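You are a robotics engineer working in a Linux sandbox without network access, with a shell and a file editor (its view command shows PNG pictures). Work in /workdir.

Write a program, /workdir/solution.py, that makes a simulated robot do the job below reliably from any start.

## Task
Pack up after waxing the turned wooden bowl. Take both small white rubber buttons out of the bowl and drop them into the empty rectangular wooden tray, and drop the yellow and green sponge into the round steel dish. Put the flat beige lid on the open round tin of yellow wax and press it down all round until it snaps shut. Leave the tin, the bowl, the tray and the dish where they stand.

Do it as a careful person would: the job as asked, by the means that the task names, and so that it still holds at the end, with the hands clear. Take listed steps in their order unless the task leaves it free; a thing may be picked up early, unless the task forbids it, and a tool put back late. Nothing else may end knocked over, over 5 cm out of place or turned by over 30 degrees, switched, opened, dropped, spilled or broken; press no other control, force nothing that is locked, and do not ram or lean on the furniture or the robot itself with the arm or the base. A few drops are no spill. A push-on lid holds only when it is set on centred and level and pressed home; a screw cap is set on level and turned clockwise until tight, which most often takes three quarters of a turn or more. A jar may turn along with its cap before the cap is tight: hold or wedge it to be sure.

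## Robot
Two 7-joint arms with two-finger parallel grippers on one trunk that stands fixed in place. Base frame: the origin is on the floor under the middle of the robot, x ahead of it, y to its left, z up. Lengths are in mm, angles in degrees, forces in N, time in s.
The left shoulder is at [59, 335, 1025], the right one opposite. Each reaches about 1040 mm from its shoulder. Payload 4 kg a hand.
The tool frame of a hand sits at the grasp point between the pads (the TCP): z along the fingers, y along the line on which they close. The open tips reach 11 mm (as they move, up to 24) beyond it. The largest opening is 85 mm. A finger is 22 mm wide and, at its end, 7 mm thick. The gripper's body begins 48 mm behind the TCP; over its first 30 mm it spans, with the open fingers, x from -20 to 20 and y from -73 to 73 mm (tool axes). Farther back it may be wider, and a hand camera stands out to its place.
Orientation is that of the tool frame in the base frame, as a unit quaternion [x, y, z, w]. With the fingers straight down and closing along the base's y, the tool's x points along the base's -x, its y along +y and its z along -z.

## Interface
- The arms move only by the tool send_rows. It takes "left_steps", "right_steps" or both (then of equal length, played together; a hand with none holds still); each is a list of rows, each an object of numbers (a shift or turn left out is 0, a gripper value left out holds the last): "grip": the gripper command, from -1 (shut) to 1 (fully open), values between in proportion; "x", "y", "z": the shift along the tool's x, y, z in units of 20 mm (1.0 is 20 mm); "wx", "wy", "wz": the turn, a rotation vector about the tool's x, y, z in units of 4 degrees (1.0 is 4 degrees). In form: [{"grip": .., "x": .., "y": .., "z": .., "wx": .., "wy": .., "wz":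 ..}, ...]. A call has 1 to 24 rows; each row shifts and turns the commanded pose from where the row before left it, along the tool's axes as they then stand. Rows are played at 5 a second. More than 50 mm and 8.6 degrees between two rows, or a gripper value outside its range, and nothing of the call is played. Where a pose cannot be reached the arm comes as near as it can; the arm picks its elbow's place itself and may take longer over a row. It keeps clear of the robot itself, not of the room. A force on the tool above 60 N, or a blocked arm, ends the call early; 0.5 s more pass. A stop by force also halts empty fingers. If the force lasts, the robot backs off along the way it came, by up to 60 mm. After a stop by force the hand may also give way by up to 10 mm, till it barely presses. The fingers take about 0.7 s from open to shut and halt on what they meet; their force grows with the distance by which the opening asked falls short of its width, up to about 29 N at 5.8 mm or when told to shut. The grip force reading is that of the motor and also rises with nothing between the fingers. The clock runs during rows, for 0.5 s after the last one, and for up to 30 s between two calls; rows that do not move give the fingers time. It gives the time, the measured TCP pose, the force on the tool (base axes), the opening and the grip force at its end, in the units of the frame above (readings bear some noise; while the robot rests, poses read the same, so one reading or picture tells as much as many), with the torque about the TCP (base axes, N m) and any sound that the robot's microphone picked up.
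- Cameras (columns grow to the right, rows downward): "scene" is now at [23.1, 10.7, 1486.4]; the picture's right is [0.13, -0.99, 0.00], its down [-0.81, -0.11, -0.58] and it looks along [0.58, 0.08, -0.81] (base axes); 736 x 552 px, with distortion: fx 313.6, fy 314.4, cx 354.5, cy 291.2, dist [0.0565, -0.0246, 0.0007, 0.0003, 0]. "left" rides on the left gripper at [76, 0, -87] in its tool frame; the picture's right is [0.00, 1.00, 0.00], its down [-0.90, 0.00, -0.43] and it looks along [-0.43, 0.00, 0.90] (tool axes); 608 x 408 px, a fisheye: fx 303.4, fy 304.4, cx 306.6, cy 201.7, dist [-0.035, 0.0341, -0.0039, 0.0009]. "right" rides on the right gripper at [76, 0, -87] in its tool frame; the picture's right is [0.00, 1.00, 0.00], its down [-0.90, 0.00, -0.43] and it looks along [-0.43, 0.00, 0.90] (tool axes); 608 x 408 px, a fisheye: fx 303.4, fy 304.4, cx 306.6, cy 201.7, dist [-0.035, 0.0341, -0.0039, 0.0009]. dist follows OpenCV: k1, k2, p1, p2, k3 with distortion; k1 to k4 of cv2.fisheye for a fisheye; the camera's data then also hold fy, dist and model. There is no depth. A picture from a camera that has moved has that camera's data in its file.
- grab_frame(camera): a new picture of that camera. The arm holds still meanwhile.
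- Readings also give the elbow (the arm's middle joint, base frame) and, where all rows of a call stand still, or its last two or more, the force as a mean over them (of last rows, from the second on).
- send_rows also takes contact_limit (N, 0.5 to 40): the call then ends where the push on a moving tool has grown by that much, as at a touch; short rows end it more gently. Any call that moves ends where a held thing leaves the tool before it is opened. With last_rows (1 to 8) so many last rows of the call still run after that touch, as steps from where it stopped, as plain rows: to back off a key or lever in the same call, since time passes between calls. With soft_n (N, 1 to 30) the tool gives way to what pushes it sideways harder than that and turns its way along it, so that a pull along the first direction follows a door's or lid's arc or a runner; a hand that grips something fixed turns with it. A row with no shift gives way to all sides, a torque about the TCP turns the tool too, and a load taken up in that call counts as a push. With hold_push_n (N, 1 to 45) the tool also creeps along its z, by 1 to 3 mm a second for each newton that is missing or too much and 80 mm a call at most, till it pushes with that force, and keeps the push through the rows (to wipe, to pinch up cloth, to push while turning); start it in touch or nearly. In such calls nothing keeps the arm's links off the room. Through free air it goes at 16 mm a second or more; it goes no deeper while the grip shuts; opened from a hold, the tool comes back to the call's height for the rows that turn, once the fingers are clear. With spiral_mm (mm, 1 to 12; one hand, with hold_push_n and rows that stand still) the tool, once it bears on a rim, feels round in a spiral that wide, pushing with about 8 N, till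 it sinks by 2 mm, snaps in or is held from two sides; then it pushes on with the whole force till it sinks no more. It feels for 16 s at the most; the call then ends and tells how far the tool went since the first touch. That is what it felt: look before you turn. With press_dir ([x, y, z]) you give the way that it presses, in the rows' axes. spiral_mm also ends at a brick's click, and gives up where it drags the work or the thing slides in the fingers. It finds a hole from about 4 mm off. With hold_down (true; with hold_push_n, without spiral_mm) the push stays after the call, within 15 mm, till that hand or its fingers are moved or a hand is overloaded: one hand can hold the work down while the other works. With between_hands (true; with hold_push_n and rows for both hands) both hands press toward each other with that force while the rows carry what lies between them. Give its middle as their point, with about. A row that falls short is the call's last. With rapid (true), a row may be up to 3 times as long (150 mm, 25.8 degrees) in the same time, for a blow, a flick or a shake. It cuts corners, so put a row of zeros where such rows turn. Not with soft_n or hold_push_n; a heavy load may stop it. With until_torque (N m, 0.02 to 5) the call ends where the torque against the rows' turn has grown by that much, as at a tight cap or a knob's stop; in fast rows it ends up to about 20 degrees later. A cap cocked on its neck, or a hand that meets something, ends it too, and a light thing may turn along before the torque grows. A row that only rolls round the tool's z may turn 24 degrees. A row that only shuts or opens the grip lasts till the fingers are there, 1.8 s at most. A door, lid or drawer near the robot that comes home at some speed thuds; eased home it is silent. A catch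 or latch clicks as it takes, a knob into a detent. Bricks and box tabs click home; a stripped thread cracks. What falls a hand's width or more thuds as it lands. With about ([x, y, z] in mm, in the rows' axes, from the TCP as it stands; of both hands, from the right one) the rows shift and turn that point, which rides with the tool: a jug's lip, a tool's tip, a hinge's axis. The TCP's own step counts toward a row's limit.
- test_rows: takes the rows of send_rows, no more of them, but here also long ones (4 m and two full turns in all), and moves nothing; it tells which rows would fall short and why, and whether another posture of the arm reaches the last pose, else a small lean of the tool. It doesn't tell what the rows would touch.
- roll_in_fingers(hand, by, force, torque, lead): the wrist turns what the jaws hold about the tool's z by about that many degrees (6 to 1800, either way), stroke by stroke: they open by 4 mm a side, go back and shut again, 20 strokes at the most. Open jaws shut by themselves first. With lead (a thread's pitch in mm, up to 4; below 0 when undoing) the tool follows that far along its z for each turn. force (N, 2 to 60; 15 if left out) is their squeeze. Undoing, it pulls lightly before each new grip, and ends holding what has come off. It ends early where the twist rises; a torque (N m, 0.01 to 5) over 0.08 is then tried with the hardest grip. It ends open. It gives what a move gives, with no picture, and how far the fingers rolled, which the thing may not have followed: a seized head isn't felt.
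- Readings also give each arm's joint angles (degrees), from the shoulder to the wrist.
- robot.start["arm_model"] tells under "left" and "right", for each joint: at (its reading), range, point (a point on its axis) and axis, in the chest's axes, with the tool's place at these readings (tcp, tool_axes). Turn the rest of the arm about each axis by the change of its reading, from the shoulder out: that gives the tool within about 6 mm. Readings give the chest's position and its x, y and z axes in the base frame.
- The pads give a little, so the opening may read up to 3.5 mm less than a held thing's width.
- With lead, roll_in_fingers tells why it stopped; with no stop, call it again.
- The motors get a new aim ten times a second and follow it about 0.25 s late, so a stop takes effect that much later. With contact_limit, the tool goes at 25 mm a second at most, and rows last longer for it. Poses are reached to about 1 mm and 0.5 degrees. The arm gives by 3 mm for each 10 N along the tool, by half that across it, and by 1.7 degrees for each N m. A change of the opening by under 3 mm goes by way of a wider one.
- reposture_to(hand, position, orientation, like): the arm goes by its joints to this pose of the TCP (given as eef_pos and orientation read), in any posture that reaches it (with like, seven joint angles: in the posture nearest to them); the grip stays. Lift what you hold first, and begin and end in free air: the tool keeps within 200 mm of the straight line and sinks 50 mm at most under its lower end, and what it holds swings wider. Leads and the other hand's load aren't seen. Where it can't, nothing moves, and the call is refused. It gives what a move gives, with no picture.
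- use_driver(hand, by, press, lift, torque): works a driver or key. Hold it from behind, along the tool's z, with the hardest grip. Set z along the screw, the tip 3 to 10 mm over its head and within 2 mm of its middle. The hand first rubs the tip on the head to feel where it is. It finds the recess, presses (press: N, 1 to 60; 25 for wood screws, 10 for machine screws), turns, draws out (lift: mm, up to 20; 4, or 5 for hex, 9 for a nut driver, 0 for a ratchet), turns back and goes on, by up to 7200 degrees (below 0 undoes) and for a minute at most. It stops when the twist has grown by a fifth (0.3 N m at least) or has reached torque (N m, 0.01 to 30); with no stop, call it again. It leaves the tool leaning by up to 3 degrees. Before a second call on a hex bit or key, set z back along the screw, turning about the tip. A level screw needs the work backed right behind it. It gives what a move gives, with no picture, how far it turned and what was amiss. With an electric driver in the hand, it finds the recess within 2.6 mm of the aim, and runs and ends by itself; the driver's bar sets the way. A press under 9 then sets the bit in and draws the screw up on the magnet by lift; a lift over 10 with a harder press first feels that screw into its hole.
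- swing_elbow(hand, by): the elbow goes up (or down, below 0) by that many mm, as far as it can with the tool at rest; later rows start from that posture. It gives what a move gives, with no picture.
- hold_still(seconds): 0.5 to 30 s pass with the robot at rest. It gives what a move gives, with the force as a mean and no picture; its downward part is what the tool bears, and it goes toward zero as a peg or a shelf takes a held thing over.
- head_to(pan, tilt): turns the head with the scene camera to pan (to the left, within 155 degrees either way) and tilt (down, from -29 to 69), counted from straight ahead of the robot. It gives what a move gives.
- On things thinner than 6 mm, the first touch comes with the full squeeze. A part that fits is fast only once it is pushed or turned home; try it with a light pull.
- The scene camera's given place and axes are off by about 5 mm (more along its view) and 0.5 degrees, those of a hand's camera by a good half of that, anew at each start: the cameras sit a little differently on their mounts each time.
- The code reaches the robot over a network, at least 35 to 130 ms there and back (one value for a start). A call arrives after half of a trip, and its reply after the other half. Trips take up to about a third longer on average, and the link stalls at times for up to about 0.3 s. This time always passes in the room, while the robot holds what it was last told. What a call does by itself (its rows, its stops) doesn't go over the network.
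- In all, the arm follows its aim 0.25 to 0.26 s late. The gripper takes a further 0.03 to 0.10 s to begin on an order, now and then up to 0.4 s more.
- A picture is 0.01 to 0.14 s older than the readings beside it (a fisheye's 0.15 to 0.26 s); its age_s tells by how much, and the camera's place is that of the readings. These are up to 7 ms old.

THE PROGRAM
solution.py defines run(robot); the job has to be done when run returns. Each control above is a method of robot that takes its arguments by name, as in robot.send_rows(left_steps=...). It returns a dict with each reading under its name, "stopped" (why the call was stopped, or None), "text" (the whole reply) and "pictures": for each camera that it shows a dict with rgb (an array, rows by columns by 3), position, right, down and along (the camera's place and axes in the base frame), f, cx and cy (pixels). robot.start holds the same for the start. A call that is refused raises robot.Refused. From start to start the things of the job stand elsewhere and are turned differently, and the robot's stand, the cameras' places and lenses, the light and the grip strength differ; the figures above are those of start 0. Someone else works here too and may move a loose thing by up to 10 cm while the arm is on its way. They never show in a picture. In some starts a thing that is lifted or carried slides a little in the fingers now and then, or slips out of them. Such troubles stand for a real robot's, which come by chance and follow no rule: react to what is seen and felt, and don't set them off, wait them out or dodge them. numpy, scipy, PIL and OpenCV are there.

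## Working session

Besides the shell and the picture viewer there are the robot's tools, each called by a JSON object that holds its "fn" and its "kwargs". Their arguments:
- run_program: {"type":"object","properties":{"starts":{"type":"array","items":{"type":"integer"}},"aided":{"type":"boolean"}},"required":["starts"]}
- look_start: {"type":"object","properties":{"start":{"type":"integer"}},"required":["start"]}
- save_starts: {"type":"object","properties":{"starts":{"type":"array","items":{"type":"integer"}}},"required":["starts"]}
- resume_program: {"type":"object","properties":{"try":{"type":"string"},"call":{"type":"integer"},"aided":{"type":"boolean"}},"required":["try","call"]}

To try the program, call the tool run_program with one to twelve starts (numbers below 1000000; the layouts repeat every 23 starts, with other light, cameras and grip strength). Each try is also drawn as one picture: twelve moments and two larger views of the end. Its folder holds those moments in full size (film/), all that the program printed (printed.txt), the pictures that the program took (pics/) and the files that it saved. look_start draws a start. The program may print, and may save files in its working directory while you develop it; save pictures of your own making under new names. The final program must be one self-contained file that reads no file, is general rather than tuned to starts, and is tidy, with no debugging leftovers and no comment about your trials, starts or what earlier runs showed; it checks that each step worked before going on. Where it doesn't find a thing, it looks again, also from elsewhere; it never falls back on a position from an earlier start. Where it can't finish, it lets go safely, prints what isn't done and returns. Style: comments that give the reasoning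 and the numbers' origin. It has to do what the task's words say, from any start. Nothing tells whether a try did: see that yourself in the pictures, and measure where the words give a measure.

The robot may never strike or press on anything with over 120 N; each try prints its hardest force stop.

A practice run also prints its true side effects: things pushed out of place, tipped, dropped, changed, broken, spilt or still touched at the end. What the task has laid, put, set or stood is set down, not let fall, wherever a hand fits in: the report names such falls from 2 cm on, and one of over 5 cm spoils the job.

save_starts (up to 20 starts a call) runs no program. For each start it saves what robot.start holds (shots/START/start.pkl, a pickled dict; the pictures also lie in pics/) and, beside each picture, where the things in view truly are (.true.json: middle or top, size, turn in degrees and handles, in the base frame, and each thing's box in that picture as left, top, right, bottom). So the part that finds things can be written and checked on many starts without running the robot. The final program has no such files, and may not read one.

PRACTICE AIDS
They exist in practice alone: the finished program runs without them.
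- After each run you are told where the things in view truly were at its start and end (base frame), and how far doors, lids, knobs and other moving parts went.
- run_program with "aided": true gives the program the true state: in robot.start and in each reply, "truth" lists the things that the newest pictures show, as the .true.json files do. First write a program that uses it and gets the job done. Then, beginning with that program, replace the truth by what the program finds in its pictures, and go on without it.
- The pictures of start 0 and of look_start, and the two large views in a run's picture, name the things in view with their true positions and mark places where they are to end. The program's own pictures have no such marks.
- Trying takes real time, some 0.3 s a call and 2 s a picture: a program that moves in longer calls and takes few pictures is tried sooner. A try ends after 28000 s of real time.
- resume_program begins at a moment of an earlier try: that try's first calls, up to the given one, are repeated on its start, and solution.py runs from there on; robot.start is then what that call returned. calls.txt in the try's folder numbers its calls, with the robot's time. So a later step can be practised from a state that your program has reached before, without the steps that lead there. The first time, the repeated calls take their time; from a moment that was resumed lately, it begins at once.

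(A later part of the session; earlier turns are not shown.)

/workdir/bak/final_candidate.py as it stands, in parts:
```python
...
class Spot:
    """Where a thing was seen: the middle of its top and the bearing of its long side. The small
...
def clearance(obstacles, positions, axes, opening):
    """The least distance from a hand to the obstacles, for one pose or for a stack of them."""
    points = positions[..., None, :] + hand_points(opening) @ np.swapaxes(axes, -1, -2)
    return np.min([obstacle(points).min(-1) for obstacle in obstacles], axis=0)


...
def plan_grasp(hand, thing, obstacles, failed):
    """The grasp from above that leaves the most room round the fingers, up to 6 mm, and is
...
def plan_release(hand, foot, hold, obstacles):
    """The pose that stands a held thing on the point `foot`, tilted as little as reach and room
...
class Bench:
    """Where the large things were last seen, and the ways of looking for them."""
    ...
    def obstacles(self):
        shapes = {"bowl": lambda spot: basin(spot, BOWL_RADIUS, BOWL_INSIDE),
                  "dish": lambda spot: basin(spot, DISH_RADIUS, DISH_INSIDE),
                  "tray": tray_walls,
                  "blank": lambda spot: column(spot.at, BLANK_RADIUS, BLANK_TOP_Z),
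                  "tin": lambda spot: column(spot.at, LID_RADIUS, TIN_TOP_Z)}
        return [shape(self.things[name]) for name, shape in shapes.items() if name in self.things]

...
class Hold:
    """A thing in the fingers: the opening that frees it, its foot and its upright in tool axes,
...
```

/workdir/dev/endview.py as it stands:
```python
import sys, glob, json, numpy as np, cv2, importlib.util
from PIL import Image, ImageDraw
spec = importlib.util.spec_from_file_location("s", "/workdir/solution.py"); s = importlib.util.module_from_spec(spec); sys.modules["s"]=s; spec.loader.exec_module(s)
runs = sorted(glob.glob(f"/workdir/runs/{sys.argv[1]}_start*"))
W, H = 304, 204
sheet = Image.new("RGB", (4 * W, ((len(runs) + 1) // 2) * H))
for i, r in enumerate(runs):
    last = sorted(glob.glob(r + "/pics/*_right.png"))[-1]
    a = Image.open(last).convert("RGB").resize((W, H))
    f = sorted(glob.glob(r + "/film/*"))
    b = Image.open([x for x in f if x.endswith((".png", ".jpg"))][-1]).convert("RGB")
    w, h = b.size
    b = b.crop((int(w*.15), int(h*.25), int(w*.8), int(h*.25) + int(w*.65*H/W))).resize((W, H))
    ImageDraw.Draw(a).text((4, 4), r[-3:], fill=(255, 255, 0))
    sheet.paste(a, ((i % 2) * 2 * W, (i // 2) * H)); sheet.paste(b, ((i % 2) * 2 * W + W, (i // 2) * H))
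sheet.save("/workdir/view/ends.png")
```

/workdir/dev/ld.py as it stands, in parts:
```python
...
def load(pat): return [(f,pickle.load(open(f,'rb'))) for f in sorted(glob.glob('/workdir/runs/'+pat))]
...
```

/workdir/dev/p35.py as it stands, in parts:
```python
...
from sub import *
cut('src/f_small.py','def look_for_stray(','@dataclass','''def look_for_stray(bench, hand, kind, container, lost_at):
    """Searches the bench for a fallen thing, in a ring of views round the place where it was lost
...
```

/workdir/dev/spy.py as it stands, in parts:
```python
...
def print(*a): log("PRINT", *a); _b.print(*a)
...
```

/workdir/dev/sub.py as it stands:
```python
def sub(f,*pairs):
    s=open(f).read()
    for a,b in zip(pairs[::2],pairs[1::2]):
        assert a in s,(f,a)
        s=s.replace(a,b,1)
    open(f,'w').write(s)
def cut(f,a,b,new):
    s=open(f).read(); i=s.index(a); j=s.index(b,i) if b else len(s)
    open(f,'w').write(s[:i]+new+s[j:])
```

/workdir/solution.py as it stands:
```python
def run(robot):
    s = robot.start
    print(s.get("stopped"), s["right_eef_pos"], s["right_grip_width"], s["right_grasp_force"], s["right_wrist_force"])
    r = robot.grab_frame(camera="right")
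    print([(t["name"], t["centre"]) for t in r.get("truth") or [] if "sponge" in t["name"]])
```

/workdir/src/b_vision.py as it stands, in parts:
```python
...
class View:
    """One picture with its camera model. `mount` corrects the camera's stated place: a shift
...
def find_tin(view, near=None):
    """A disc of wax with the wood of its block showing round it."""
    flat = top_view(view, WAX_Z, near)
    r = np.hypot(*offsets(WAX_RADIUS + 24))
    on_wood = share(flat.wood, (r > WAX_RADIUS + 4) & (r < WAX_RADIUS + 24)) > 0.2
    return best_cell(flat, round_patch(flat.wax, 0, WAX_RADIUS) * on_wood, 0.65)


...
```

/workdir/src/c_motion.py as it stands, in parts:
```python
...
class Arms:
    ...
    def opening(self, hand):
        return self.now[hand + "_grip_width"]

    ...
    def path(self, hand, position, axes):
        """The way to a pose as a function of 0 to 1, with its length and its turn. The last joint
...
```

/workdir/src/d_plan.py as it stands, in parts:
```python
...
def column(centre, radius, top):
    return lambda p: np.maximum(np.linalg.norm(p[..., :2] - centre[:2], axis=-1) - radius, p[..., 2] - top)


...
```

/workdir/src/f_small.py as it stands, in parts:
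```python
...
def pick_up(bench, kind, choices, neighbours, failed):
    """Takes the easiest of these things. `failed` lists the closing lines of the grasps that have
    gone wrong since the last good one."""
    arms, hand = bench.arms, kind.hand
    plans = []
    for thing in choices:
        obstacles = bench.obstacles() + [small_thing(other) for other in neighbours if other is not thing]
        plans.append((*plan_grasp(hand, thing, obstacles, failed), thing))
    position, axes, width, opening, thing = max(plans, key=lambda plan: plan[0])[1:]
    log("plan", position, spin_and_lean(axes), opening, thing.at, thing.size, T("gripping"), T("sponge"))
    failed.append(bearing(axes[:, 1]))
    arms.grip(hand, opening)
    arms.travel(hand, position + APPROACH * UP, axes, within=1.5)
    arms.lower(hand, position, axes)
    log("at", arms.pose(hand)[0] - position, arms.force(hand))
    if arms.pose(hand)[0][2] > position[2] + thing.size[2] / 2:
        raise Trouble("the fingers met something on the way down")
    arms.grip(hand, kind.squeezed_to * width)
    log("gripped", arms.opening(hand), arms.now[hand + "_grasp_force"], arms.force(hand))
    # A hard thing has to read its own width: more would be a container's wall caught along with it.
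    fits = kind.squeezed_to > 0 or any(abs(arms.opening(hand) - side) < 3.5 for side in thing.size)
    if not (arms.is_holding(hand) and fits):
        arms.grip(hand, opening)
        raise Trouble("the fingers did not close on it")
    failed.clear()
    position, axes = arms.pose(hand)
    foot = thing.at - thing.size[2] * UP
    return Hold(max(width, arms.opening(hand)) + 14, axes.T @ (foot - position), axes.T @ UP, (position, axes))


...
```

```bash
cd /workdir && cp bak/final_candidate.py solution.py; grep -E "plan " runs/041_start120/log.txt | tail -1 | cut -c1-220; python3 - <<'EOF'
import glob
from PIL import Image
fs=[sorted(glob.glob(f'runs/{n}_start120/pics/*_right.png'))[-1] for n in ('042','044','043')]
sheet=Image.new('RGB',(3*500,336))
for i,f in enumerate(fs): sheet.paste(Image.open(f).convert('RGB').resize((500,336)),(i*500,0))
sheet.save('view/a.png')
EOF
```

```text
[181#117] plan [744.1 131.1 891.7] (4.025009648900003, ([29.9,  2.1,  0. ])) 72.0 [750.  131.5 883. ] (54, 40, 26.0) [([649, 447, 872], 0), ([722, 451, 872], 0)] [([750, 132, 870], None)]
```

View /workdir/view/a.png

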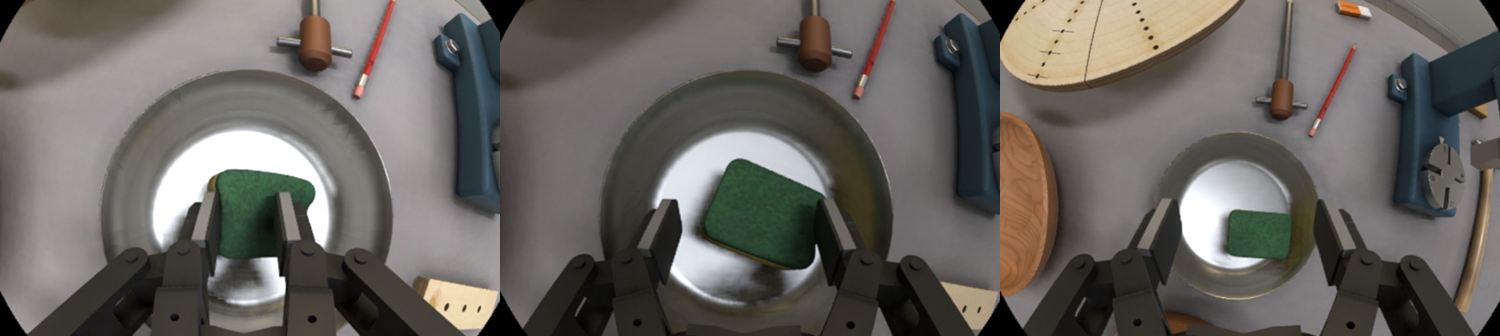

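```bash
cd /workdir && python3 - <<'EOF'
import sys, numpy as np, importlib.util
spec = importlib.util.spec_from_file_location("s", "/workdir/bak/final_candidate.py"); s = importlib.util.module_from_spec(spec); sys.modules["s"]=s; spec.loader.exec_module(s)
L=[((800,150),(702,-111),(887,-175)),((800,150),(675,-82),(882,-151)),((800,100),(663,-154),(880,-170)),((800,50),(684,-179),(871,-207)),((800,150),(674,-77),(858,-71)),((750,150),(628,-96),(830,-120)),((750,100),(654,-157),(812,-211)),((750,50),(634,-201),(836,-154)),((700,100),(596,-142),(765,-149)),((700,150),(555,-100),(780,-120))]
for bowl,tin,dish in L:
    b=s.Bench(None); b.things={'bowl':s.Spot(np.array([*bowl,913.])),'tin':s.Spot(np.array([*tin,939.])),'blank':s.Spot(np.array([bowl[0]-120,bowl[1]-250,915.])),'dish':s.Spot(np.array([*dish,895.]))}
    th=s.Spot(np.array([bowl[0],bowl[1]-18,883.]),YAW:=0.0,(54,40,26.))
    out=[]
    for yaw in (0.,90.):
        th.yaw=yaw
        sc,p,a,w,o=s.plan_grasp('right',th,b.obstacles(),[])
        held=27.5
        for op in (w+14,min(85,14+held+2*(w-held))):
            h=s.Hold(op,a.T@(th.at-26*s.UP-p),a.T@s.UP,None)
            pp,aa=s.plan_release('right',np.array([*dish,854.]),h,b.obstacles())
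            walls=[o_ for o_ in b.obstacles()]
            out.append(f"w{w:.0f} op{op:.0f} room{s.clearance(walls,pp+4*s.UP,aa,op):.1f} tilt{np.degrees(np.arccos(np.clip(aa[2]@h.up,-1,1))):.0f}")
    print(dish,' | '.join(out))
EOF
```

```text
(887, -175) w40 op54 room13.7 tilt0 | w40 op66 room10.0 tilt0 | w54 op68 room14.0 tilt0 | w54 op85 room7.7 tilt0
(882, -151) w40 op54 room13.7 tilt0 | w40 op66 room10.0 tilt0 | w54 op68 room14.0 tilt0 | w54 op85 room7.7 tilt0
(880, -170) w40 op54 room17.8 tilt0 | w40 op66 room17.0 tilt0 | w54 op68 room8.3 tilt5 | w54 op85 room6.4 tilt8
(871, -207) w40 op54 room13.9 tilt0 | w40 op66 room16.4 tilt0 | w54 op68 room14.8 tilt0 | w54 op85 room8.7 tilt0
(858, -71) w40 op54 room11.2 tilt0 | w40 op66 room10.0 tilt0 | w54 op68 room13.5 tilt0 | w54 op85 room7.7 tilt0
(830, -120) w40 op54 room13.9 tilt0 | w40 op66 room16.4 tilt0 | w54 op68 room17.2 tilt0 | w54 op85 room14.0 tilt0
(812, -211) w40 op54 room14.0 tilt0 | w40 op66 room16.6 tilt0 | w54 op68 room14.9 tilt0 | w54 op85 room12.7 tilt0
(836, -154) w40 op54 room14.1 tilt0 | w40 op66 room16.8 tilt0 | w54 op68 room15.0 tilt0 | w54 op85 room12.7 tilt0
(765, -149) w40 op54 room14.1 tilt0 | w40 op66 room16.9 tilt0 | w40 op54 room13.9 tilt0 | w40 op66 room16.4 tilt0
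(780, -120) w40 op54 room14.0 tilt0 | w40 op66 room16.6 tilt0 | w40 op54 room13.9 tilt0 | w40 op66 room16.4 tilt0
```

```bash
cd /workdir && python3 - <<'EOF'
import sys; sys.path.insert(0,'dev')
from sub import sub,cut
sub('src/f_small.py','''    return Hold(max(width, arms.opening(hand)) + 14, axes.T @ (foot - position), axes.T @ UP, (position, axes))
''','''    # A squeezed thing may spring back to one side alone, so each finger opens by all of that, and 7 mm.
    freeing = arms.opening(hand) + 2 * (max(width - arms.opening(hand), 0.0) + 7)
    return Hold(min(freeing, FULL_OPENING), axes.T @ (foot - position), axes.T @ UP, (position, axes))
''')
EOF
python3 mkfinal.py && cp solution.py bak/final_candidate2.py && md5sum solution.py
```

```text
unused def run
1399 lines
365b7cc6852865dadba6140430a42b16  solution.py
```

{"fn": "run_program", "kwargs": {"starts": [132,133,134,135,136,137,138,139,140,141,142,143]}}

```text
start 132: the program ran to its end; ended at 361 s after 249 calls; force stops 0; side effects: none; picture: runs/045_start132/film.png
truly, at the start (base frame, mm): tin of beeswax polish middle [684.0, -179.0, 927.0], turned -156.0 degrees; rubber gripping button middle [778.0, 80.0, 874.0], turned -90.0 degrees; button tray middle [609.0, 329.0, 863.0], turned -93.0 degrees; rubber gripping button middle [822.0, 80.0, 874.0], turned -90.0 degrees; waxing sponge middle [800.0, 32.0, 870.0]; steel parts dish middle [871.0, -207.0, 873.0], turned 179.0 degrees
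truly, at the end (base frame, mm): tin of beeswax polish middle [681.0, -182.0, 927.0], turned -156.0 degrees; rubber gripping button middle [608.0, 300.0, 872.0], turned -22.0 degrees; button tray middle [609.0, 329.0, 863.0], turned -93.0 degrees; rubber gripping button middle [611.0, 349.0, 864.0], turned 4.0 degrees; waxing sponge middle [872.0, -206.0, 867.0]; steel parts dish middle [871.0, -207.0, 873.0], turned 179.0 degrees; drilled plywood strip middle [650.0, -650.0, 858.0], turned -90.0 degrees
truly, parts that move: tool drawer slides from 0 (shut) to 330 (open) mm: 0 at the start, 0 to 0 on the way, 0 at the end; third plywood jaw slides from 0 (shut) to 18 (open) mm: 0 at the start, 0 to 0 on the way, 0 at the end; fourth plywood jaw slides from 0 (shut) to 18 (open) mm: -0 at the start, -0 to -0 on the way, -0 at the end; second plywood jaw slides from 0 (shut) to 18 (open) mm: 0 at the start, 0 to 0 on the way, 0 at the end; first plywood jaw slides from 0 (shut) to 18 (open) mm: 0 at the start, 0 to 0 on the way, 0 at the end; fixings drawer slides from 0 (shut) to 330 (open) mm: 0 at the start, 0 to 0 on the way, 0 at the end; press ram slides from 0 (shut) to 29 (open) mm: 0 at the start, 0 to 0 on the way, 0 at the end; finishing drawer slides from 0 (shut) to 330 (open) mm: 0 at the start, 0 to 0 on the way, 0 at the end

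start 133: the program ran to its end; ended at 379 s after 253 calls; force stops 0; side effects: none; picture: runs/045_start133/film.png
truly, at the start (base frame, mm): tin of beeswax polish middle [645.0, -151.0, 927.0], turned 65.0 degrees; rubber gripping button middle [728.0, 130.0, 874.0], turned -90.0 degrees; button tray middle [643.0, 482.0, 863.0], turned 144.0 degrees; rubber gripping button middle [772.0, 130.0, 874.0], turned -90.0 degrees; waxing sponge middle [750.0, 82.0, 870.0]; steel parts dish middle [818.0, -188.0, 873.0], turned 8.0 degrees; cherry bowl blank middle [630.0, -150.0, 882.0], turned -90.0 degrees; wax tin lid middle [580.0, -340.0, 855.0], turned -90.0 degrees
truly, at the end (base frame, mm): tin of beeswax polish middle [646.0, -151.0, 927.0], turned 65.0 degrees; rubber gripping button middle [664.0, 464.0, 872.0], turned -11.0 degrees; button tray middle [643.0, 482.0, 863.0], turned 144.0 degrees; rubber gripping button middle [617.0, 502.0, 872.0], turned 12.0 degrees; waxing sponge middle [813.0, -189.0, 867.0]; steel parts dish middle [818.0, -188.0, 873.0], turned 8.0 degrees; drilled plywood strip middle [600.0, -600.0, 858.0], turned -90.0 degrees
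truly, parts that move: tool drawer slides from 0 (shut) to 330 (open) mm: 0 at the start, 0 to 0 on the way, 0 at the end; third plywood jaw slides from 0 (shut) to 18 (open) mm: 0 at the start, 0 to 0 on the way, 0 at the end; fourth plywood jaw slides from 0 (shut) to 18 (open) mm: -0 at the start, -0 to -0 on the way, -0 at the end; press ram slides from 0 (shut) to 29 (open) mm: 0 at the start, 0 to 0 on the way, 0 at the end; second plywood jaw slides from 0 (shut) to 18 (open) mm: 0 at the start, 0 to 0 on the way, 0 at the end; first plywood jaw slides from 0 (shut) to 18 (open) mm: 0 at the start, 0 to 0 on the way, 0 at the end; fixings drawer slides from 0 (shut) to 330 (open) mm: 0 at the start, 0 to 0 on the way, 0 at the end; drill table slides from 0 (shut) to 32 (open) mm: 0 at the start, 0 to 0 on the way, 0 at the end

start 134: the program ran to its end; ended at 351 s after 236 calls; force stops 0; side effects: none; picture: runs/045_start134/film.png
truly, at the start (base frame, mm): tin of beeswax polish middle [603.0, -205.0, 927.0], turned 12.0 degrees; rubber gripping button middle [678.0, 80.0, 874.0], turned -90.0 degrees; button tray middle [622.0, 301.0, 863.0], turned 175.0 degrees; rubber gripping button middle [722.0, 80.0, 874.0], turned -90.0 degrees; waxing sponge middle [700.0, 32.0, 870.0]; steel parts dish middle [783.0, -206.0, 873.0], turned 103.0 degrees; turned cherry bowl middle [700.0, 50.0, 882.0], turned -90.0 degrees; cherry bowl blank middle [580.0, -200.0, 882.0], turned -90.0 degrees; tool drawer middle [629.0, 0.0, 719.0], slid to 0.0 (shut 0.0, open 330.0); wax tin lid middle [530.0, -390.0, 855.0], turned -90.0 degrees
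truly, at the end (base frame, mm): tin of beeswax polish middle [599.0, -205.0, 927.0], turned 12.0 degrees; rubber gripping button middle [646.0, 298.0, 872.0], turned -21.0 degrees; button tray middle [622.0, 301.0, 863.0], turned 175.0 degrees; rubber gripping button middle [590.0, 304.0, 872.0], turned -2.0 degrees; waxing sponge middle [780.0, -207.0, 867.0]; steel parts dish middle [783.0, -206.0, 873.0], turned 103.0 degrees; drilled plywood strip middle [550.0, -650.0, 858.0], turned -90.0 degrees
truly, parts that move: tool drawer slides from 0 (shut) to 330 (open) mm: 0 at the start, 0 to 0 on the way, 0 at the end; third plywood jaw slides from 0 (shut) to 18 (open) mm: 0 at the start, 0 to 0 on the way, 0 at the end; fourth plywood jaw slides from 0 (shut) to 18 (open) mm: -0 at the start, -0 to -0 on the way, -0 at the end; press ram slides from 0 (shut) to 29 (open) mm: 0 at the start, 0 to 0 on the way, 0 at the end; second plywood jaw slides from 0 (shut) to 18 (open) mm: 0 at the start, 0 to 0 on the way, 0 at the end; fixings drawer slides from 0 (shut) to 330 (open) mm: 0 at the start, 0 to 0 on the way, 0 at the end; drill stop button slides from 0 (shut) to 3 (open) mm: -0 at the start, -0 to -0 on the way, -0 at the end; slotted anvil plate turns from 0 (shut) to 270 (open) degrees: 0 at the start, 0 to 0 on the way, 0 at the end

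start 135: the program ran to its end; ended at 358 s after 233 calls; force stops 0; side effects: none; picture: runs/045_start135/film.png
truly, at the start (base frame, mm): tin of beeswax polish middle [617.0, -145.0, 927.0], turned 110.0 degrees; rubber gripping button middle [728.0, 130.0, 874.0], turned -90.0 degrees; button tray middle [622.0, 559.0, 863.0], turned -78.0 degrees; rubber gripping button middle [772.0, 130.0, 874.0], turned -90.0 degrees; waxing sponge middle [750.0, 82.0, 870.0]; steel parts dish middle [824.0, -152.0, 873.0], turned 168.0 degrees; turned cherry bowl middle [750.0, 100.0, 882.0], turned -90.0 degrees; drilled plywood strip middle [600.0, -600.0, 858.0], turned -90.0 degrees
truly, at the end (base frame, mm): tin of beeswax polish middle [617.0, -145.0, 927.0], turned 109.0 degrees; rubber gripping button middle [633.0, 529.0, 872.0], turned 5.0 degrees; button tray middle [622.0, 559.0, 863.0], turned -78.0 degrees; rubber gripping button middle [614.0, 589.0, 872.0], turned 20.0 degrees; waxing sponge middle [827.0, -153.0, 867.0]; steel parts dish middle [824.0, -152.0, 873.0], turned 168.0 degrees; drilled plywood strip middle [600.0, -600.0, 858.0], turned -90.0 degrees
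truly, parts that move: tool drawer slides from 0 (shut) to 330 (open) mm: 0 at the start, 0 to 0 on the way, 0 at the end; third plywood jaw slides from 0 (shut) to 18 (open) mm: 0 at the start, 0 to 0 on the way, 0 at the end; fourth plywood jaw slides from 0 (shut) to 18 (open) mm: -0 at the start, -0 to -0 on the way, -0 at the end; second plywood jaw slides from 0 (shut) to 18 (open) mm: 0 at the start, 0 to 0 on the way, 0 at the end; first plywood jaw slides from 0 (shut) to 18 (open) mm: 0 at the start, 0 to 0 on the way, 0 at the end; fixings drawer slides from 0 (shut) to 330 (open) mm: 0 at the start, 0 to 0 on the way, 0 at the end; drill table slides from 0 (shut) to 32 (open) mm: 0 at the start, 0 to 0 on the way, 0 at the end; drill spindle turns from 0 (shut) to 360 (open) degrees: 0 at the start, 0 to 0 on the way, 0 at the end

start 136: the program ran to its end; ended at 382 s after 242 calls; force stops 0; side effects: none; picture: runs/045_start136/film.png
truly, at the start (base frame, mm): tin of beeswax polish middle [555.0, -100.0, 927.0], turned -90.0 degrees; rubber gripping button middle [678.0, 180.0, 874.0], turned -90.0 degrees; button tray middle [540.0, 400.0, 863.0], turned -179.0 degrees; rubber gripping button middle [722.0, 180.0, 874.0], turned -90.0 degrees; waxing sponge middle [700.0, 132.0, 870.0]; steel parts dish middle [780.0, -120.0, 873.0], turned -90.0 degrees; cherry bowl blank middle [580.0, -100.0, 882.0], turned -90.0 degrees; wax tin lid middle [530.0, -290.0, 855.0], turned -90.0 degrees; turned cherry bowl middle [700.0, 150.0, 882.0], turned -90.0 degrees
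truly, at the end (base frame, mm): tin of beeswax polish middle [554.0, -99.0, 927.0], turned -90.0 degrees; rubber gripping button middle [567.0, 397.0, 872.0], turned -8.0 degrees; button tray middle [540.0, 400.0, 863.0], turned -179.0 degrees; rubber gripping button middle [510.0, 400.0, 872.0], turned -149.0 degrees; waxing sponge middle [777.0, -116.0, 867.0]; steel parts dish middle [780.0, -120.0, 873.0], turned -90.0 degrees; drilled plywood strip middle [550.0, -550.0, 858.0], turned -90.0 degrees
truly, parts that move: tool drawer slides from 0 (shut) to 330 (open) mm: 0 at the start, 0 to 0 on the way, 0 at the end; third plywood jaw slides from 0 (shut) to 18 (open) mm: 0 at the start, 0 to 0 on the way, 0 at the end; fourth plywood jaw slides from 0 (shut) to 18 (open) mm: -0 at the start, -0 to -0 on the way, -0 at the end; second plywood jaw slides from 0 (shut) to 18 (open) mm: 0 at the start, 0 to 0 on the way, 0 at the end; first plywood jaw slides from 0 (shut) to 18 (open) mm: 0 at the start, 0 to 0 on the way, 0 at the end; fixings drawer slides from 0 (shut) to 330 (open) mm: 0 at the start, 0 to 0 on the way, 0 at the end; press ram slides from 0 (shut) to 29 (open) mm: 0 at the start, 0 to 0 on the way, 0 at the end; finishing drawer slides from 0 (shut) to 330 (open) mm: 0 at the start, 0 to 0 on the way, 0 at the end

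start 137: the program ran to its end; ended at 370 s after 246 calls; force stops 0; side effects: none; picture: runs/045_start137/film.png
truly, at the start (base frame, mm): tin of beeswax polish middle [622.0, -135.0, 927.0], turned 6.0 degrees; rubber gripping button middle [728.0, 130.0, 874.0], turned -90.0 degrees; button tray middle [557.0, 377.0, 863.0], turned 97.0 degrees; rubber gripping button middle [772.0, 130.0, 874.0], turned -90.0 degrees; waxing sponge middle [750.0, 82.0, 870.0]; steel parts dish middle [830.0, -170.0, 873.0], turned -90.0 degrees; turned cherry bowl middle [750.0, 100.0, 882.0], turned -90.0 degrees; cherry bowl blank middle [630.0, -150.0, 882.0], turned -90.0 degrees; drilled plywood strip middle [600.0, -600.0, 858.0], turned -90.0 degrees
truly, at the end (base frame, mm): tin of beeswax polish middle [622.0, -133.0, 927.0], turned 5.0 degrees; rubber gripping button middle [559.0, 348.0, 872.0], turned -2.0 degrees; button tray middle [557.0, 377.0, 863.0], turned 97.0 degrees; rubber gripping button middle [555.0, 411.0, 872.0], turned 4.0 degrees; waxing sponge middle [827.0, -169.0, 867.0]; steel parts dish middle [830.0, -170.0, 873.0], turned -90.0 degrees; drilled plywood strip middle [600.0, -600.0, 858.0], turned -90.0 degrees
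truly, parts that move: tool drawer slides from 0 (shut) to 330 (open) mm: 0 at the start, 0 to 0 on the way, 0 at the end; third plywood jaw slides from 0 (shut) to 18 (open) mm: 0 at the start, 0 to 0 on the way, 0 at the end; fourth plywood jaw slides from 0 (shut) to 18 (open) mm: -0 at the start, -0 to -0 on the way, -0 at the end; second plywood jaw slides from 0 (shut) to 18 (open) mm: 0 at the start, 0 to 0 on the way, 0 at the end; first plywood jaw slides from 0 (shut) to 18 (open) mm: 0 at the start, 0 to 0 on the way, 0 at the end; fixings drawer slides from 0 (shut) to 330 (open) mm: 0 at the start, 0 to 0 on the way, 0 at the end; press ram slides from 0 (shut) to 29 (open) mm: 0 at the start, 0 to 0 on the way, 0 at the end; finishing drawer slides from 0 (shut) to 330 (open) mm: 0 at the start, 0 to 0 on the way, 0 at the end

start 138: the program ran to its end; ended at 353 s after 231 calls; force stops 0; side effects: none; picture: runs/045_start138/film.png
truly, at the start (base frame, mm): tin of beeswax polish middle [584.0, -123.0, 927.0], turned -99.0 degrees; rubber gripping button middle [678.0, 180.0, 874.0], turned -90.0 degrees; button tray middle [581.0, 534.0, 863.0], turned 89.0 degrees; rubber gripping button middle [722.0, 180.0, 874.0], turned -90.0 degrees; waxing sponge middle [700.0, 132.0, 870.0]; steel parts dish middle [771.0, -133.0, 873.0], turned -115.0 degrees; cherry bowl blank middle [580.0, -100.0, 882.0], turned -90.0 degrees; wax tin lid middle [530.0, -290.0, 855.0], turned -90.0 degrees; turned cherry bowl middle [700.0, 150.0, 882.0], turned -90.0 degrees
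truly, at the end (base frame, mm): tin of beeswax polish middle [582.0, -122.0, 927.0], turned -99.0 degrees; rubber gripping button middle [583.0, 565.0, 872.0], turned -26.0 degrees; button tray middle [581.0, 534.0, 863.0], turned 89.0 degrees; rubber gripping button middle [581.0, 504.0, 872.0], turned -139.0 degrees; waxing sponge middle [770.0, -136.0, 867.0]; steel parts dish middle [771.0, -133.0, 873.0], turned -114.0 degrees; drilled plywood strip middle [550.0, -550.0, 858.0], turned -90.0 degrees
truly, parts that move: press ram slides from 0 (shut) to 29 (open) mm: 0 at the start, 0 to 0 on the way, 0 at the end; tool drawer slides from 0 (shut) to 330 (open) mm: 0 at the start, 0 to 0 on the way, 0 at the end; fourth plywood jaw slides from 0 (shut) to 18 (open) mm: -0 at the start, -0 to -0 on the way, -0 at the end; third plywood jaw slides from 0 (shut) to 18 (open) mm: 0 at the start, 0 to 0 on the way, 0 at the end; slotted anvil plate turns from 0 (shut) to 270 (open) degrees: 0 at the start, 0 to 0 on the way, 0 at the end; second plywood jaw slides from 0 (shut) to 18 (open) mm: 0 at the start, 0 to 0 on the way, 0 at the end; fixings drawer slides from 0 (shut) to 330 (open) mm: 0 at the start, 0 to 0 on the way, 0 at the end; drill table slides from 0 (shut) to 32 (open) mm: 0 at the start, 0 to 0 on the way, 0 at the end

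start 139: the program ran to its end; ended at 351 s after 238 calls; force stops 0; side effects: none; picture: runs/045_start139/film.png
truly, at the start (base frame, mm): tin of beeswax polish middle [663.0, -154.0, 927.0], turned -177.0 degrees; rubber gripping button middle [778.0, 130.0, 874.0], turned -90.0 degrees; button tray middle [601.0, 391.0, 863.0], turned -70.0 degrees; rubber gripping button middle [822.0, 130.0, 874.0], turned -90.0 degrees; waxing sponge middle [800.0, 82.0, 870.0]; steel parts dish middle [880.0, -170.0, 873.0], turned -90.0 degrees
truly, at the end (base frame, mm): tin of beeswax polish middle [663.0, -152.0, 927.0], turned -177.0 degrees; rubber gripping button middle [609.0, 360.0, 872.0], turned -11.0 degrees; button tray middle [601.0, 391.0, 863.0], turned -70.0 degrees; rubber gripping button middle [592.0, 403.0, 864.0], turned 12.0 degrees; waxing sponge middle [877.0, -171.0, 867.0]; steel parts dish middle [880.0, -170.0, 873.0], turned -90.0 degrees; drilled plywood strip middle [650.0, -600.0, 858.0], turned -90.0 degrees
truly, parts that move: tool drawer slides from 0 (shut) to 330 (open) mm: 0 at the start, 0 to 0 on the way, 0 at the end; third plywood jaw slides from 0 (shut) to 18 (open) mm: 0 at the start, 0 to 0 on the way, 0 at the end; fourth plywood jaw slides from 0 (shut) to 18 (open) mm: -0 at the start, -0 to -0 on the way, -0 at the end; second plywood jaw slides from 0 (shut) to 18 (open) mm: 0 at the start, 0 to 0 on the way, 0 at the end; first plywood jaw slides from 0 (shut) to 18 (open) mm: 0 at the start, 0 to 0 on the way, 0 at the end; fixings drawer slides from 0 (shut) to 330 (open) mm: 0 at the start, 0 to 0 on the way, 0 at the end; press ram slides from 0 (shut) to 29 (open) mm: 0 at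 the start, 0 to 0 on the way, 0 at the end; finishing drawer slides from 0 (shut) to 330 (open) mm: 0 at the start, 0 to 0 on the way, 0 at the end

start 140: the program ran to its end; ended at 357 s after 231 calls; force stops 0; side effects: none; picture: runs/045_start140/film.png
truly, at the start (base frame, mm): tin of beeswax polish middle [645.0, -148.0, 927.0], turned 96.0 degrees; rubber gripping button middle [728.0, 130.0, 874.0], turned -90.0 degrees; button tray middle [641.0, 402.0, 863.0], turned 91.0 degrees; rubber gripping button middle [772.0, 130.0, 874.0], turned -90.0 degrees; waxing sponge middle [750.0, 82.0, 870.0]; steel parts dish middle [802.0, -113.0, 873.0], turned -90.0 degrees; cherry bowl blank middle [630.0, -150.0, 882.0], turned -90.0 degrees; wax tin lid middle [580.0, -340.0, 855.0], turned -90.0 degrees; turned cherry bowl middle [750.0, 100.0, 882.0], turned -90.0 degrees
truly, at the end (base frame, mm): tin of beeswax polish middle [644.0, -148.0, 927.0], turned 96.0 degrees; rubber gripping button middle [642.0, 370.0, 872.0], turned -11.0 degrees; button tray middle [642.0, 402.0, 863.0], turned 91.0 degrees; rubber gripping button middle [641.0, 433.0, 872.0], turned 5.0 degrees; waxing sponge middle [801.0, -115.0, 867.0]; steel parts dish middle [802.0, -113.0, 873.0], turned -90.0 degrees; drilled plywood strip middle [600.0, -600.0, 858.0], turned -90.0 degrees
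truly, parts that move: tool drawer slides from 0 (shut) to 330 (open) mm: 0 at the start, 0 to 0 on the way, 0 at the end; third plywood jaw slides from 0 (shut) to 18 (open) mm: 0 at the start, 0 to 0 on the way, 0 at the end; fourth plywood jaw slides from 0 (shut) to 18 (open) mm: -0 at the start, -0 to -0 on the way, -0 at the end; press ram slides from 0 (shut) to 29 (open) mm: 0 at the start, 0 to 0 on the way, 0 at the end; second plywood jaw slides from 0 (shut) to 18 (open) mm: 0 at the start, 0 to 0 on the way, 0 at the end; first plywood jaw slides from 0 (shut) to 18 (open) mm: 0 at the start, 0 to 0 on the way, 0 at the end; fixings drawer slides from 0 (shut) to 330 (open) mm: 0 at the start, 0 to 0 on the way, 0 at the end; drill table slides from 0 (shut) to 32 (open) mm: 0 at the start, 0 to 0 on the way, 0 at the end

start 141: the program ran to its end; ended at 378 s after 267 calls; force stops 0; side effects: none; picture: runs/045_start141/film.png
truly, at the start (base frame, mm): tin of beeswax polish middle [609.0, -129.0, 927.0], turned -88.0 degrees; rubber gripping button middle [728.0, 130.0, 874.0], turned -90.0 degrees; button tray middle [627.0, 396.0, 863.0], turned 160.0 degrees; rubber gripping button middle [772.0, 130.0, 874.0], turned -90.0 degrees; waxing sponge middle [750.0, 82.0, 870.0]; steel parts dish middle [830.0, -170.0, 873.0], turned -90.0 degrees; cherry bowl blank middle [630.0, -150.0, 882.0], turned -90.0 degrees; wax tin lid middle [580.0, -340.0, 855.0], turned -90.0 degrees; turned cherry bowl middle [750.0, 100.0, 882.0], turned -90.0 degrees
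truly, at the end (base frame, mm): tin of beeswax polish middle [622.0, -157.0, 927.0], turned -88.0 degrees; rubber gripping button middle [656.0, 386.0, 872.0], turned 2.0 degrees; button tray middle [627.0, 396.0, 863.0], turned 160.0 degrees; rubber gripping button middle [600.0, 408.0, 872.0], turned 1.0 degrees; waxing sponge middle [832.0, -168.0, 867.0]; steel parts dish middle [830.0, -170.0, 873.0], turned -90.0 degrees; drilled plywood strip middle [600.0, -600.0, 858.0], turned -90.0 degrees
truly, parts that move: tool drawer slides from 0 (shut) to 330 (open) mm: 0 at the start, 0 to 0 on the way, 0 at the end; third plywood jaw slides from 0 (shut) to 18 (open) mm: 0 at the start, 0 to 0 on the way, 0 at the end; fourth plywood jaw slides from 0 (shut) to 18 (open) mm: -0 at the start, -0 to -0 on the way, -0 at the end; press ram slides from 0 (shut) to 29 (open) mm: 0 at the start, 0 to 0 on the way, 0 at the end; second plywood jaw slides from 0 (shut) to 18 (open) mm: 0 at the start, 0 to 0 on the way, 0 at the end; first plywood jaw slides from 0 (shut) to 18 (open) mm: 0 at the start, 0 to 0 on the way, 0 at the end; fixings drawer slides from 0 (shut) to 330 (open) mm: 0 at the start, 0 to 0 on the way, 0 at the end; drill table slides from 0 (shut) to 32 (open) mm: 0 at the start, 0 to 0 on the way, 0 at the end

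start 142: the program ran to its end; ended at 371 s after 242 calls; force stops 0; side effects: none; picture: runs/045_start142/film.png
truly, at the start (base frame, mm): tin of beeswax polish middle [674.0, -77.0, 927.0], turned 9.0 degrees; rubber gripping button middle [778.0, 180.0, 874.0], turned -90.0 degrees; button tray middle [635.0, 584.0, 863.0], turned -107.0 degrees; rubber gripping button middle [822.0, 180.0, 874.0], turned -90.0 degrees; waxing sponge middle [800.0, 132.0, 870.0]; steel parts dish middle [858.0, -71.0, 873.0], turned 81.0 degrees; drilled plywood strip middle [650.0, -550.0, 858.0], turned -90.0 degrees
truly, at the end (base frame, mm): tin of beeswax polish middle [671.0, -71.0, 927.0], turned 10.0 degrees; rubber gripping button middle [625.0, 556.0, 872.0], turned 3.0 degrees; button tray middle [636.0, 584.0, 863.0], turned -107.0 degrees; rubber gripping button middle [629.0, 600.0, 864.0], turned 94.0 degrees; waxing sponge middle [855.0, -70.0, 867.0]; steel parts dish middle [858.0, -71.0, 873.0], turned 81.0 degrees; drilled plywood strip middle [650.0, -550.0, 858.0], turned -90.0 degrees
truly, parts that move: tool drawer slides from 0 (shut) to 330 (open) mm: 0 at the start, 0 to 0 on the way, 0 at the end; third plywood jaw slides from 0 (shut) to 18 (open) mm: 0 at the start, 0 to 0 on the way, 0 at the end; fourth plywood jaw slides from 0 (shut) to 18 (open) mm: -0 at the start, -0 to -0 on the way, -0 at the end; second plywood jaw slides from 0 (shut) to 18 (open) mm: 0 at the start, 0 to 0 on the way, 0 at the end; first plywood jaw slides from 0 (shut) to 18 (open) mm: 0 at the start, 0 to 0 on the way, 0 at the end; fixings drawer slides from 0 (shut) to 330 (open) mm: 0 at the start, 0 to 0 on the way, 0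 at the end; drill table slides from 0 (shut) to 32 (open) mm: 0 at the start, 0 to 0 on the way, 0 at the end; drill stop button slides from 0 (shut) to 3 (open) mm: -0 at the start, -0 to -0 on the way, -0 at the end

start 143: the program ran to its end; ended at 377 s after 245 calls; force stops 0; side effects: none; picture: runs/045_start143/film.png
truly, at the start (base frame, mm): tin of beeswax polish middle [628.0, -96.0, 927.0], turned -147.0 degrees; rubber gripping button middle [728.0, 180.0, 874.0], turned -90.0 degrees; button tray middle [692.0, 447.0, 863.0], turned -1.0 degrees; rubber gripping button middle [772.0, 180.0, 874.0], turned -90.0 degrees; waxing sponge middle [750.0, 132.0, 870.0]; steel parts dish middle [830.0, -120.0, 873.0], turned -90.0 degrees; wax tin lid middle [580.0, -290.0, 855.0], turned -90.0 degrees; cherry bowl blank middle [630.0, -100.0, 882.0], turned -90.0 degrees
truly, at the end (base frame, mm): tin of beeswax polish middle [626.0, -97.0, 927.0], turned -147.0 degrees; rubber gripping button middle [659.0, 445.0, 872.0], turned -6.0 degrees; button tray middle [693.0, 447.0, 863.0], turned -1.0 degrees; rubber gripping button middle [721.0, 448.0, 872.0], turned 12.0 degrees; waxing sponge middle [822.0, -116.0, 867.0]; steel parts dish middle [830.0, -120.0, 873.0], turned -90.0 degrees; drilled plywood strip middle [600.0, -550.0, 858.0], turned -90.0 degrees
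truly, parts that move: tool drawer slides from 0 (shut) to 330 (open) mm: 0 at the start, 0 to 0 on the way, 0 at the end; third plywood jaw slides from 0 (shut) to 18 (open) mm: 0 at the start, 0 to 0 on the way, 0 at the end; fourth plywood jaw slides from 0 (shut) to 18 (open) mm: -0 at the start, -0 to -0 on the way, -0 at the end; press ram slides from 0 (shut) to 29 (open) mm: 0 at the start, 0 to 0 on the way, 0 at the end; second plywood jaw slides from 0 (shut) to 18 (open) mm: 0 at the start, 0 to 0 on the way, 0 at the end; first plywood jaw slides from 0 (shut) to 18 (open) mm: 0 at the start, 0 to 0 on the way, 0 at the end; fixings drawer slides from 0 (shut) to 330 (open) mm: 0 at the start, 0 to 0 on the way, 0 at the end; drill table slides from 0 (shut) to 32 (open) mm: 0 at the start, 0 to 0 on the way, 0 at the end
```

```bash
cd /workdir && cat runs/045*/printed.txt; python3 dev/endview.py 045; python3 - <<'EOF'
import sys, glob, json, numpy as np, importlib.util
from PIL import Image
np.set_printoptions(precision=0, suppress=True)
spec = importlib.util.spec_from_file_location("s", "/workdir/solution.py"); s = importlib.util.module_from_spec(spec); sys.modules["s"]=s; spec.loader.exec_module(s)
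T0=np.array([609.,-129,939])
obs=[s.column(T0,47,938)]
for f in sorted(glob.glob('runs/045_start141/pics/*.png'))[:34]:
    j=json.load(open(f[:-3]+'json')); j['rgb']=np.array(Image.open(f).convert('RGB'))
    v=s.View(j); d=s.find_tin(v,T0); room=''
    if 'scene' not in f:
        C=np.column_stack([j[k] for k in ('right','down','along')])
        M=np.array([[0,1,0],[-.9,0,-.43],[-.43,0,.9]]).T
        A=C@np.linalg.inv(M); p=np.array(j['position'])-A@s.CAMERA_AT
        room=f"tcp {p} room {min(s.clearance(obs,p,A,o) for o in (0,85)):.0f}"
    print(f[-13:], d and d.at[:2], room)
EOF
```

```text
/000_left.png [ 607. -131.] tcp [ 440.  137. 1111.] room 206
000_right.png [ 609. -131.] tcp [ 426. -169. 1122.] room 160
000_scene.png [ 615. -127.] 
007_scene.png [ 615. -129.] 
/012_left.png [ 613. -129.] tcp [ 587. -105. 1094.] room 130
/016_left.png [ 609. -133.] tcp [ 606. -103. 1041.] room 78
/021_left.png [ 627. -159.] tcp [550. -76. 982.] room 21
/025_left.png [ 627. -157.] tcp [ 585. -106. 1016.] room 53
/029_left.png [ 625. -153.] tcp [ 587. -127. 1040.] room 77
/033_left.png [ 627. -157.] tcp [ 585. -105. 1095.] room 131
/036_left.png [ 623. -159.] tcp [ 615. -126. 1039.] room 75
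/041_left.png [ 627. -157.] tcp [ 563. -101.  982.] room 20
/046_left.png [ 627. -157.] tcp [ 598. -131. 1017.] room 53
/050_left.png [ 625. -153.] tcp [ 594. -149. 1037.] room 74
/054_left.png [ 629. -153.] tcp [ 715.  109. 1058.] room 149
/059_left.png None tcp [700. 117. 971.] room 142
/073_left.png None tcp [575. 384. 968.] room 394
/084_left.png None tcp [ 597.  392. 1023.] room 400
/088_left.png None tcp [575. 390. 968.] room 400
/094_left.png [ 629. -153.] tcp [ 715.  114. 1059.] room 149
/098_left.png None tcp [700. 115. 971.] room 141
/112_left.png None tcp [574. 390. 971.] room 399
/122_left.png None tcp [ 597.  392. 1024.] room 399
/127_left.png None tcp [576. 390. 968.] room 399
134_right.png [ 619. -157.] tcp [ 593. -167. 1097.] room 133
137_right.png [ 621. -155.] tcp [ 591. -150. 1041.] room 78
142_right.png [ 619. -157.] tcp [ 538. -182.  983.] room 26
146_right.png [ 619. -157.] tcp [ 581. -168. 1018.] room 54
150_right.png [ 621. -159.] tcp [ 601. -178. 1039.] room 76
154_right.png None tcp [ 698.   64. 1051.] room 123
158_right.png None tcp [709.  74. 966.] room 109
171_right.png None tcp [ 763. -184. 1041.] room 90
182_right.png None tcp [ 781. -181. 1040.] room 104
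186_right.png None tcp [ 770. -180.  968.] room 73
```

View /workdir/view/ends.png

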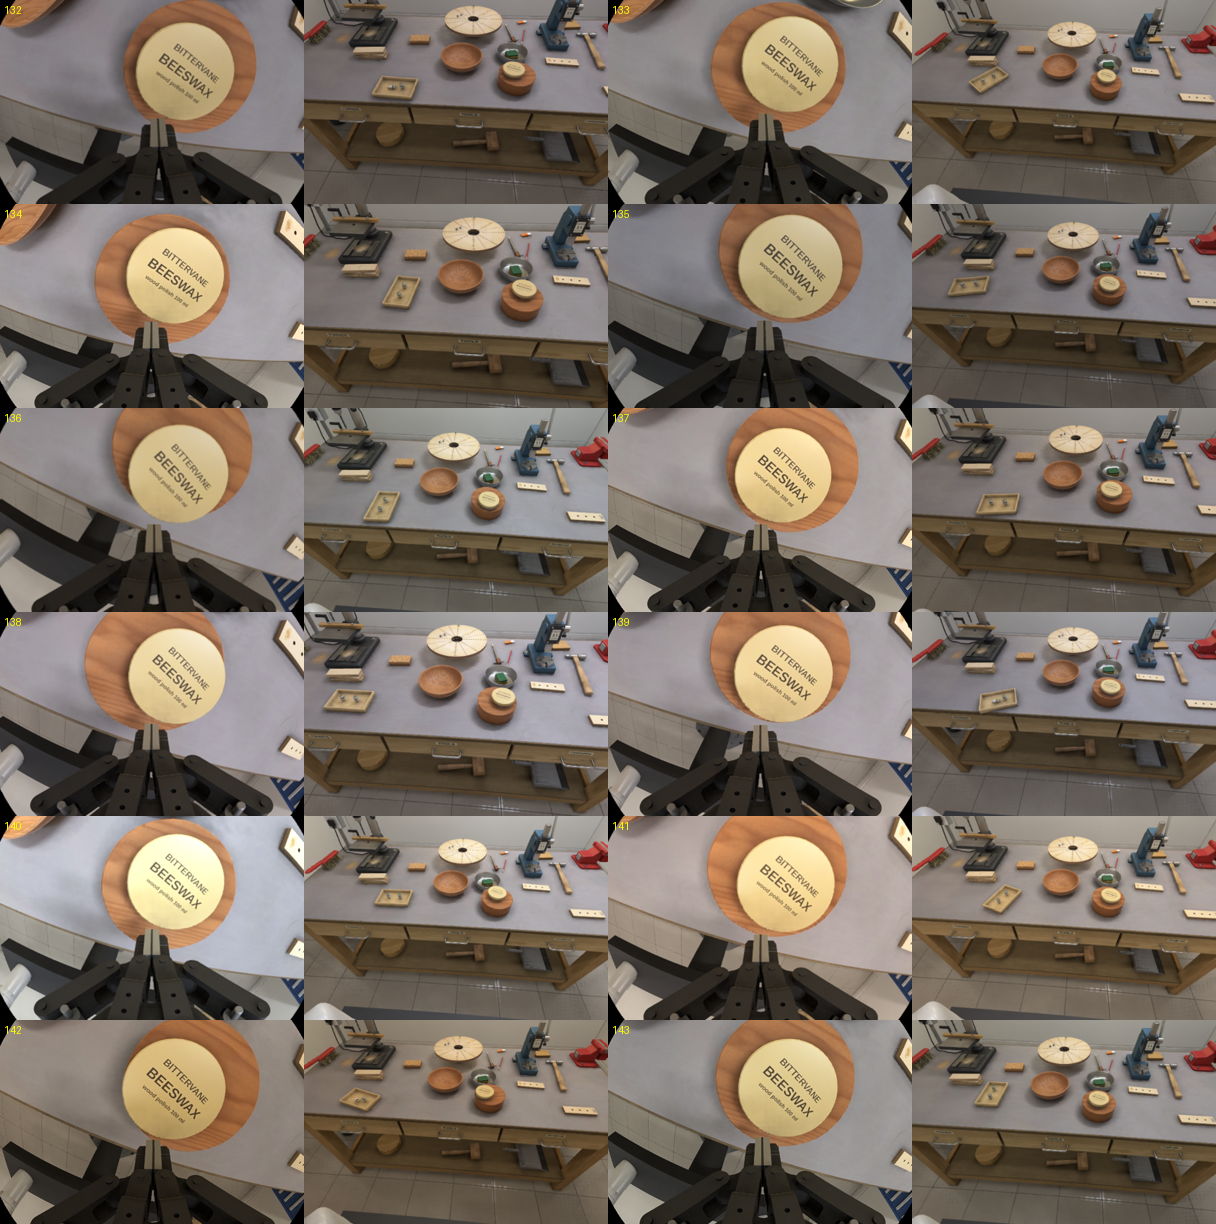

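```bash
cd /workdir && sed -n 10,22p runs/045_start141/calls.txt | tr '\n' ';'; cat > solution.py <<'EOF'
import numpy as np
from scipy.spatial.transform import Rotation
def run(robot):
    s = robot.start
    def tin():
        r = robot.grab_frame(camera="left")
        return [t["centre"] for t in r.get("truth") or [] if "tin of" in t["name"]]
    print(s.get("stopped"), s["left_eef_pos"], s["left_wrist_force"], tin())
    # straight down in small steps, to the height of the slanted view
    A = Rotation.from_quat(s["left_orientation"]).as_matrix()
    p = np.array(s["left_eef_pos"])
    while p[2] > 984:
        d = A.T @ np.array([0, 0, -3.0]) / 20
        r = robot.send_rows(left_steps=[dict(x=float(d[0]), y=float(d[1]), z=float(d[2]))])
        p = np.array(r["left_eef_pos"]); print(r["stopped"], p, r["left_wrist_force"], tin())
        if r["clock"] > s["clock"] + 15: break
EOF
```

```text
10 29.0 s send_rows;11 30.1 s hold_still;12 30.1 s grab_frame;13 33.8 s send_rows;14 34.5 s send_rows;15 35.6 s hold_still;16 35.6 s grab_frame;17 36.4 s send_rows;18 38.8 s send_rows;19 39.9 s hold_still;20 39.9 s grab_frame;21 42.6 s send_rows;22 43.6 s hold_still;
```

{"fn": "resume_program", "kwargs": {"try": "045_start141", "call": 13, "aided": true}}

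```text
start 141: the program ran to its end; ended at 39 s after 13 calls; force stops 0; side effects: none; picture: runs/046_start141/film.png
truly, at the start (base frame, mm): tin of beeswax polish middle [609.0, -129.0, 927.0], turned -88.0 degrees; rubber gripping button middle [728.0, 130.0, 874.0], turned -90.0 degrees; button tray middle [627.0, 396.0, 863.0], turned 160.0 degrees; rubber gripping button middle [772.0, 130.0, 874.0], turned -90.0 degrees; waxing sponge middle [750.0, 82.0, 870.0]; steel parts dish middle [830.0, -170.0, 873.0], turned -90.0 degrees; cherry bowl blank middle [630.0, -150.0, 882.0], turned -90.0 degrees; wax tin lid middle [580.0, -340.0, 855.0], turned -90.0 degrees; turned cherry bowl middle [750.0, 100.0, 882.0], turned -90.0 degrees
truly, at the end (base frame, mm): tin of beeswax polish middle [623.0, -156.0, 927.0], turned -87.0 degrees; rubber gripping button middle [728.0, 130.0, 874.0], turned -90.0 degrees; button tray middle [627.0, 396.0, 863.0], turned 160.0 degrees; rubber gripping button middle [772.0, 130.0, 874.0], turned -90.0 degrees; waxing sponge middle [750.0, 82.0, 870.0]; steel parts dish middle [830.0, -170.0, 873.0], turned -90.0 degrees; cherry bowl blank middle [630.0, -150.0, 882.0], turned -90.0 degrees; turned cherry bowl middle [750.0, 100.0, 882.0], turned -90.0 degrees; wax tin lid middle [580.0, -340.0, 855.0], turned -90.0 degrees; tool drawer middle [679.0, 50.0, 719.0], slid to 0.0 (shut 0.0, open 330.0); drilled plywood strip middle [600.0, -600.0, 858.0], turned -90.0 degrees; drilled plywood strip middle [785.0, -400.0, 858.0], turned -94.0 degrees; third plywood jaw middle [959.0, 85.0, 935.0], slid to 0.0 (shut 0.0, open 18.0)
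truly, parts that move: tool drawer slides from 0 (shut) to 330 (open) mm: 0 at the start, 0 to 0 on the way, 0 at the end; third plywood jaw slides from 0 (shut) to 18 (open) mm: 0 at the start, 0 to 0 on the way, 0 at the end; fourth plywood jaw slides from 0 (shut) to 18 (open) mm: -0 at the start, -0 to -0 on the way, -0 at the end
None [547.9, -74.3, 999.2] [0.0, 0.4, -0.2] [[623.0, -156.0, 927.0]]
None [548.9 -74.3 996.5] [-0.2, -0.6, -0.3] [[623.0, -156.0, 927.0]]
None [548.5 -74.8 993. ] [1.0, -0.6, -0.7] [[623.0, -156.0, 927.0]]
None [548.5 -74.9 990.3] [0.3, 0.2, -0.2] [[623.0, -156.0, 927.0]]
None [548.3 -74.4 988. ] [0.6, 1.6, 0.2] [[623.0, -156.0, 927.0]]
None [548.2 -74.8 984.4] [0.7, 0.1, -0.1] [[623.0, -156.0, 927.0]]
None [548.3 -74.4 980.8] [-1.0, -1.1, 0.7] [[623.0, -156.0, 927.0]]
```

```bash
cd /workdir && cp bak/final_candidate2.py solution.py && md5sum solution.py
```

```text
365b7cc6852865dadba6140430a42b16  solution.py
```

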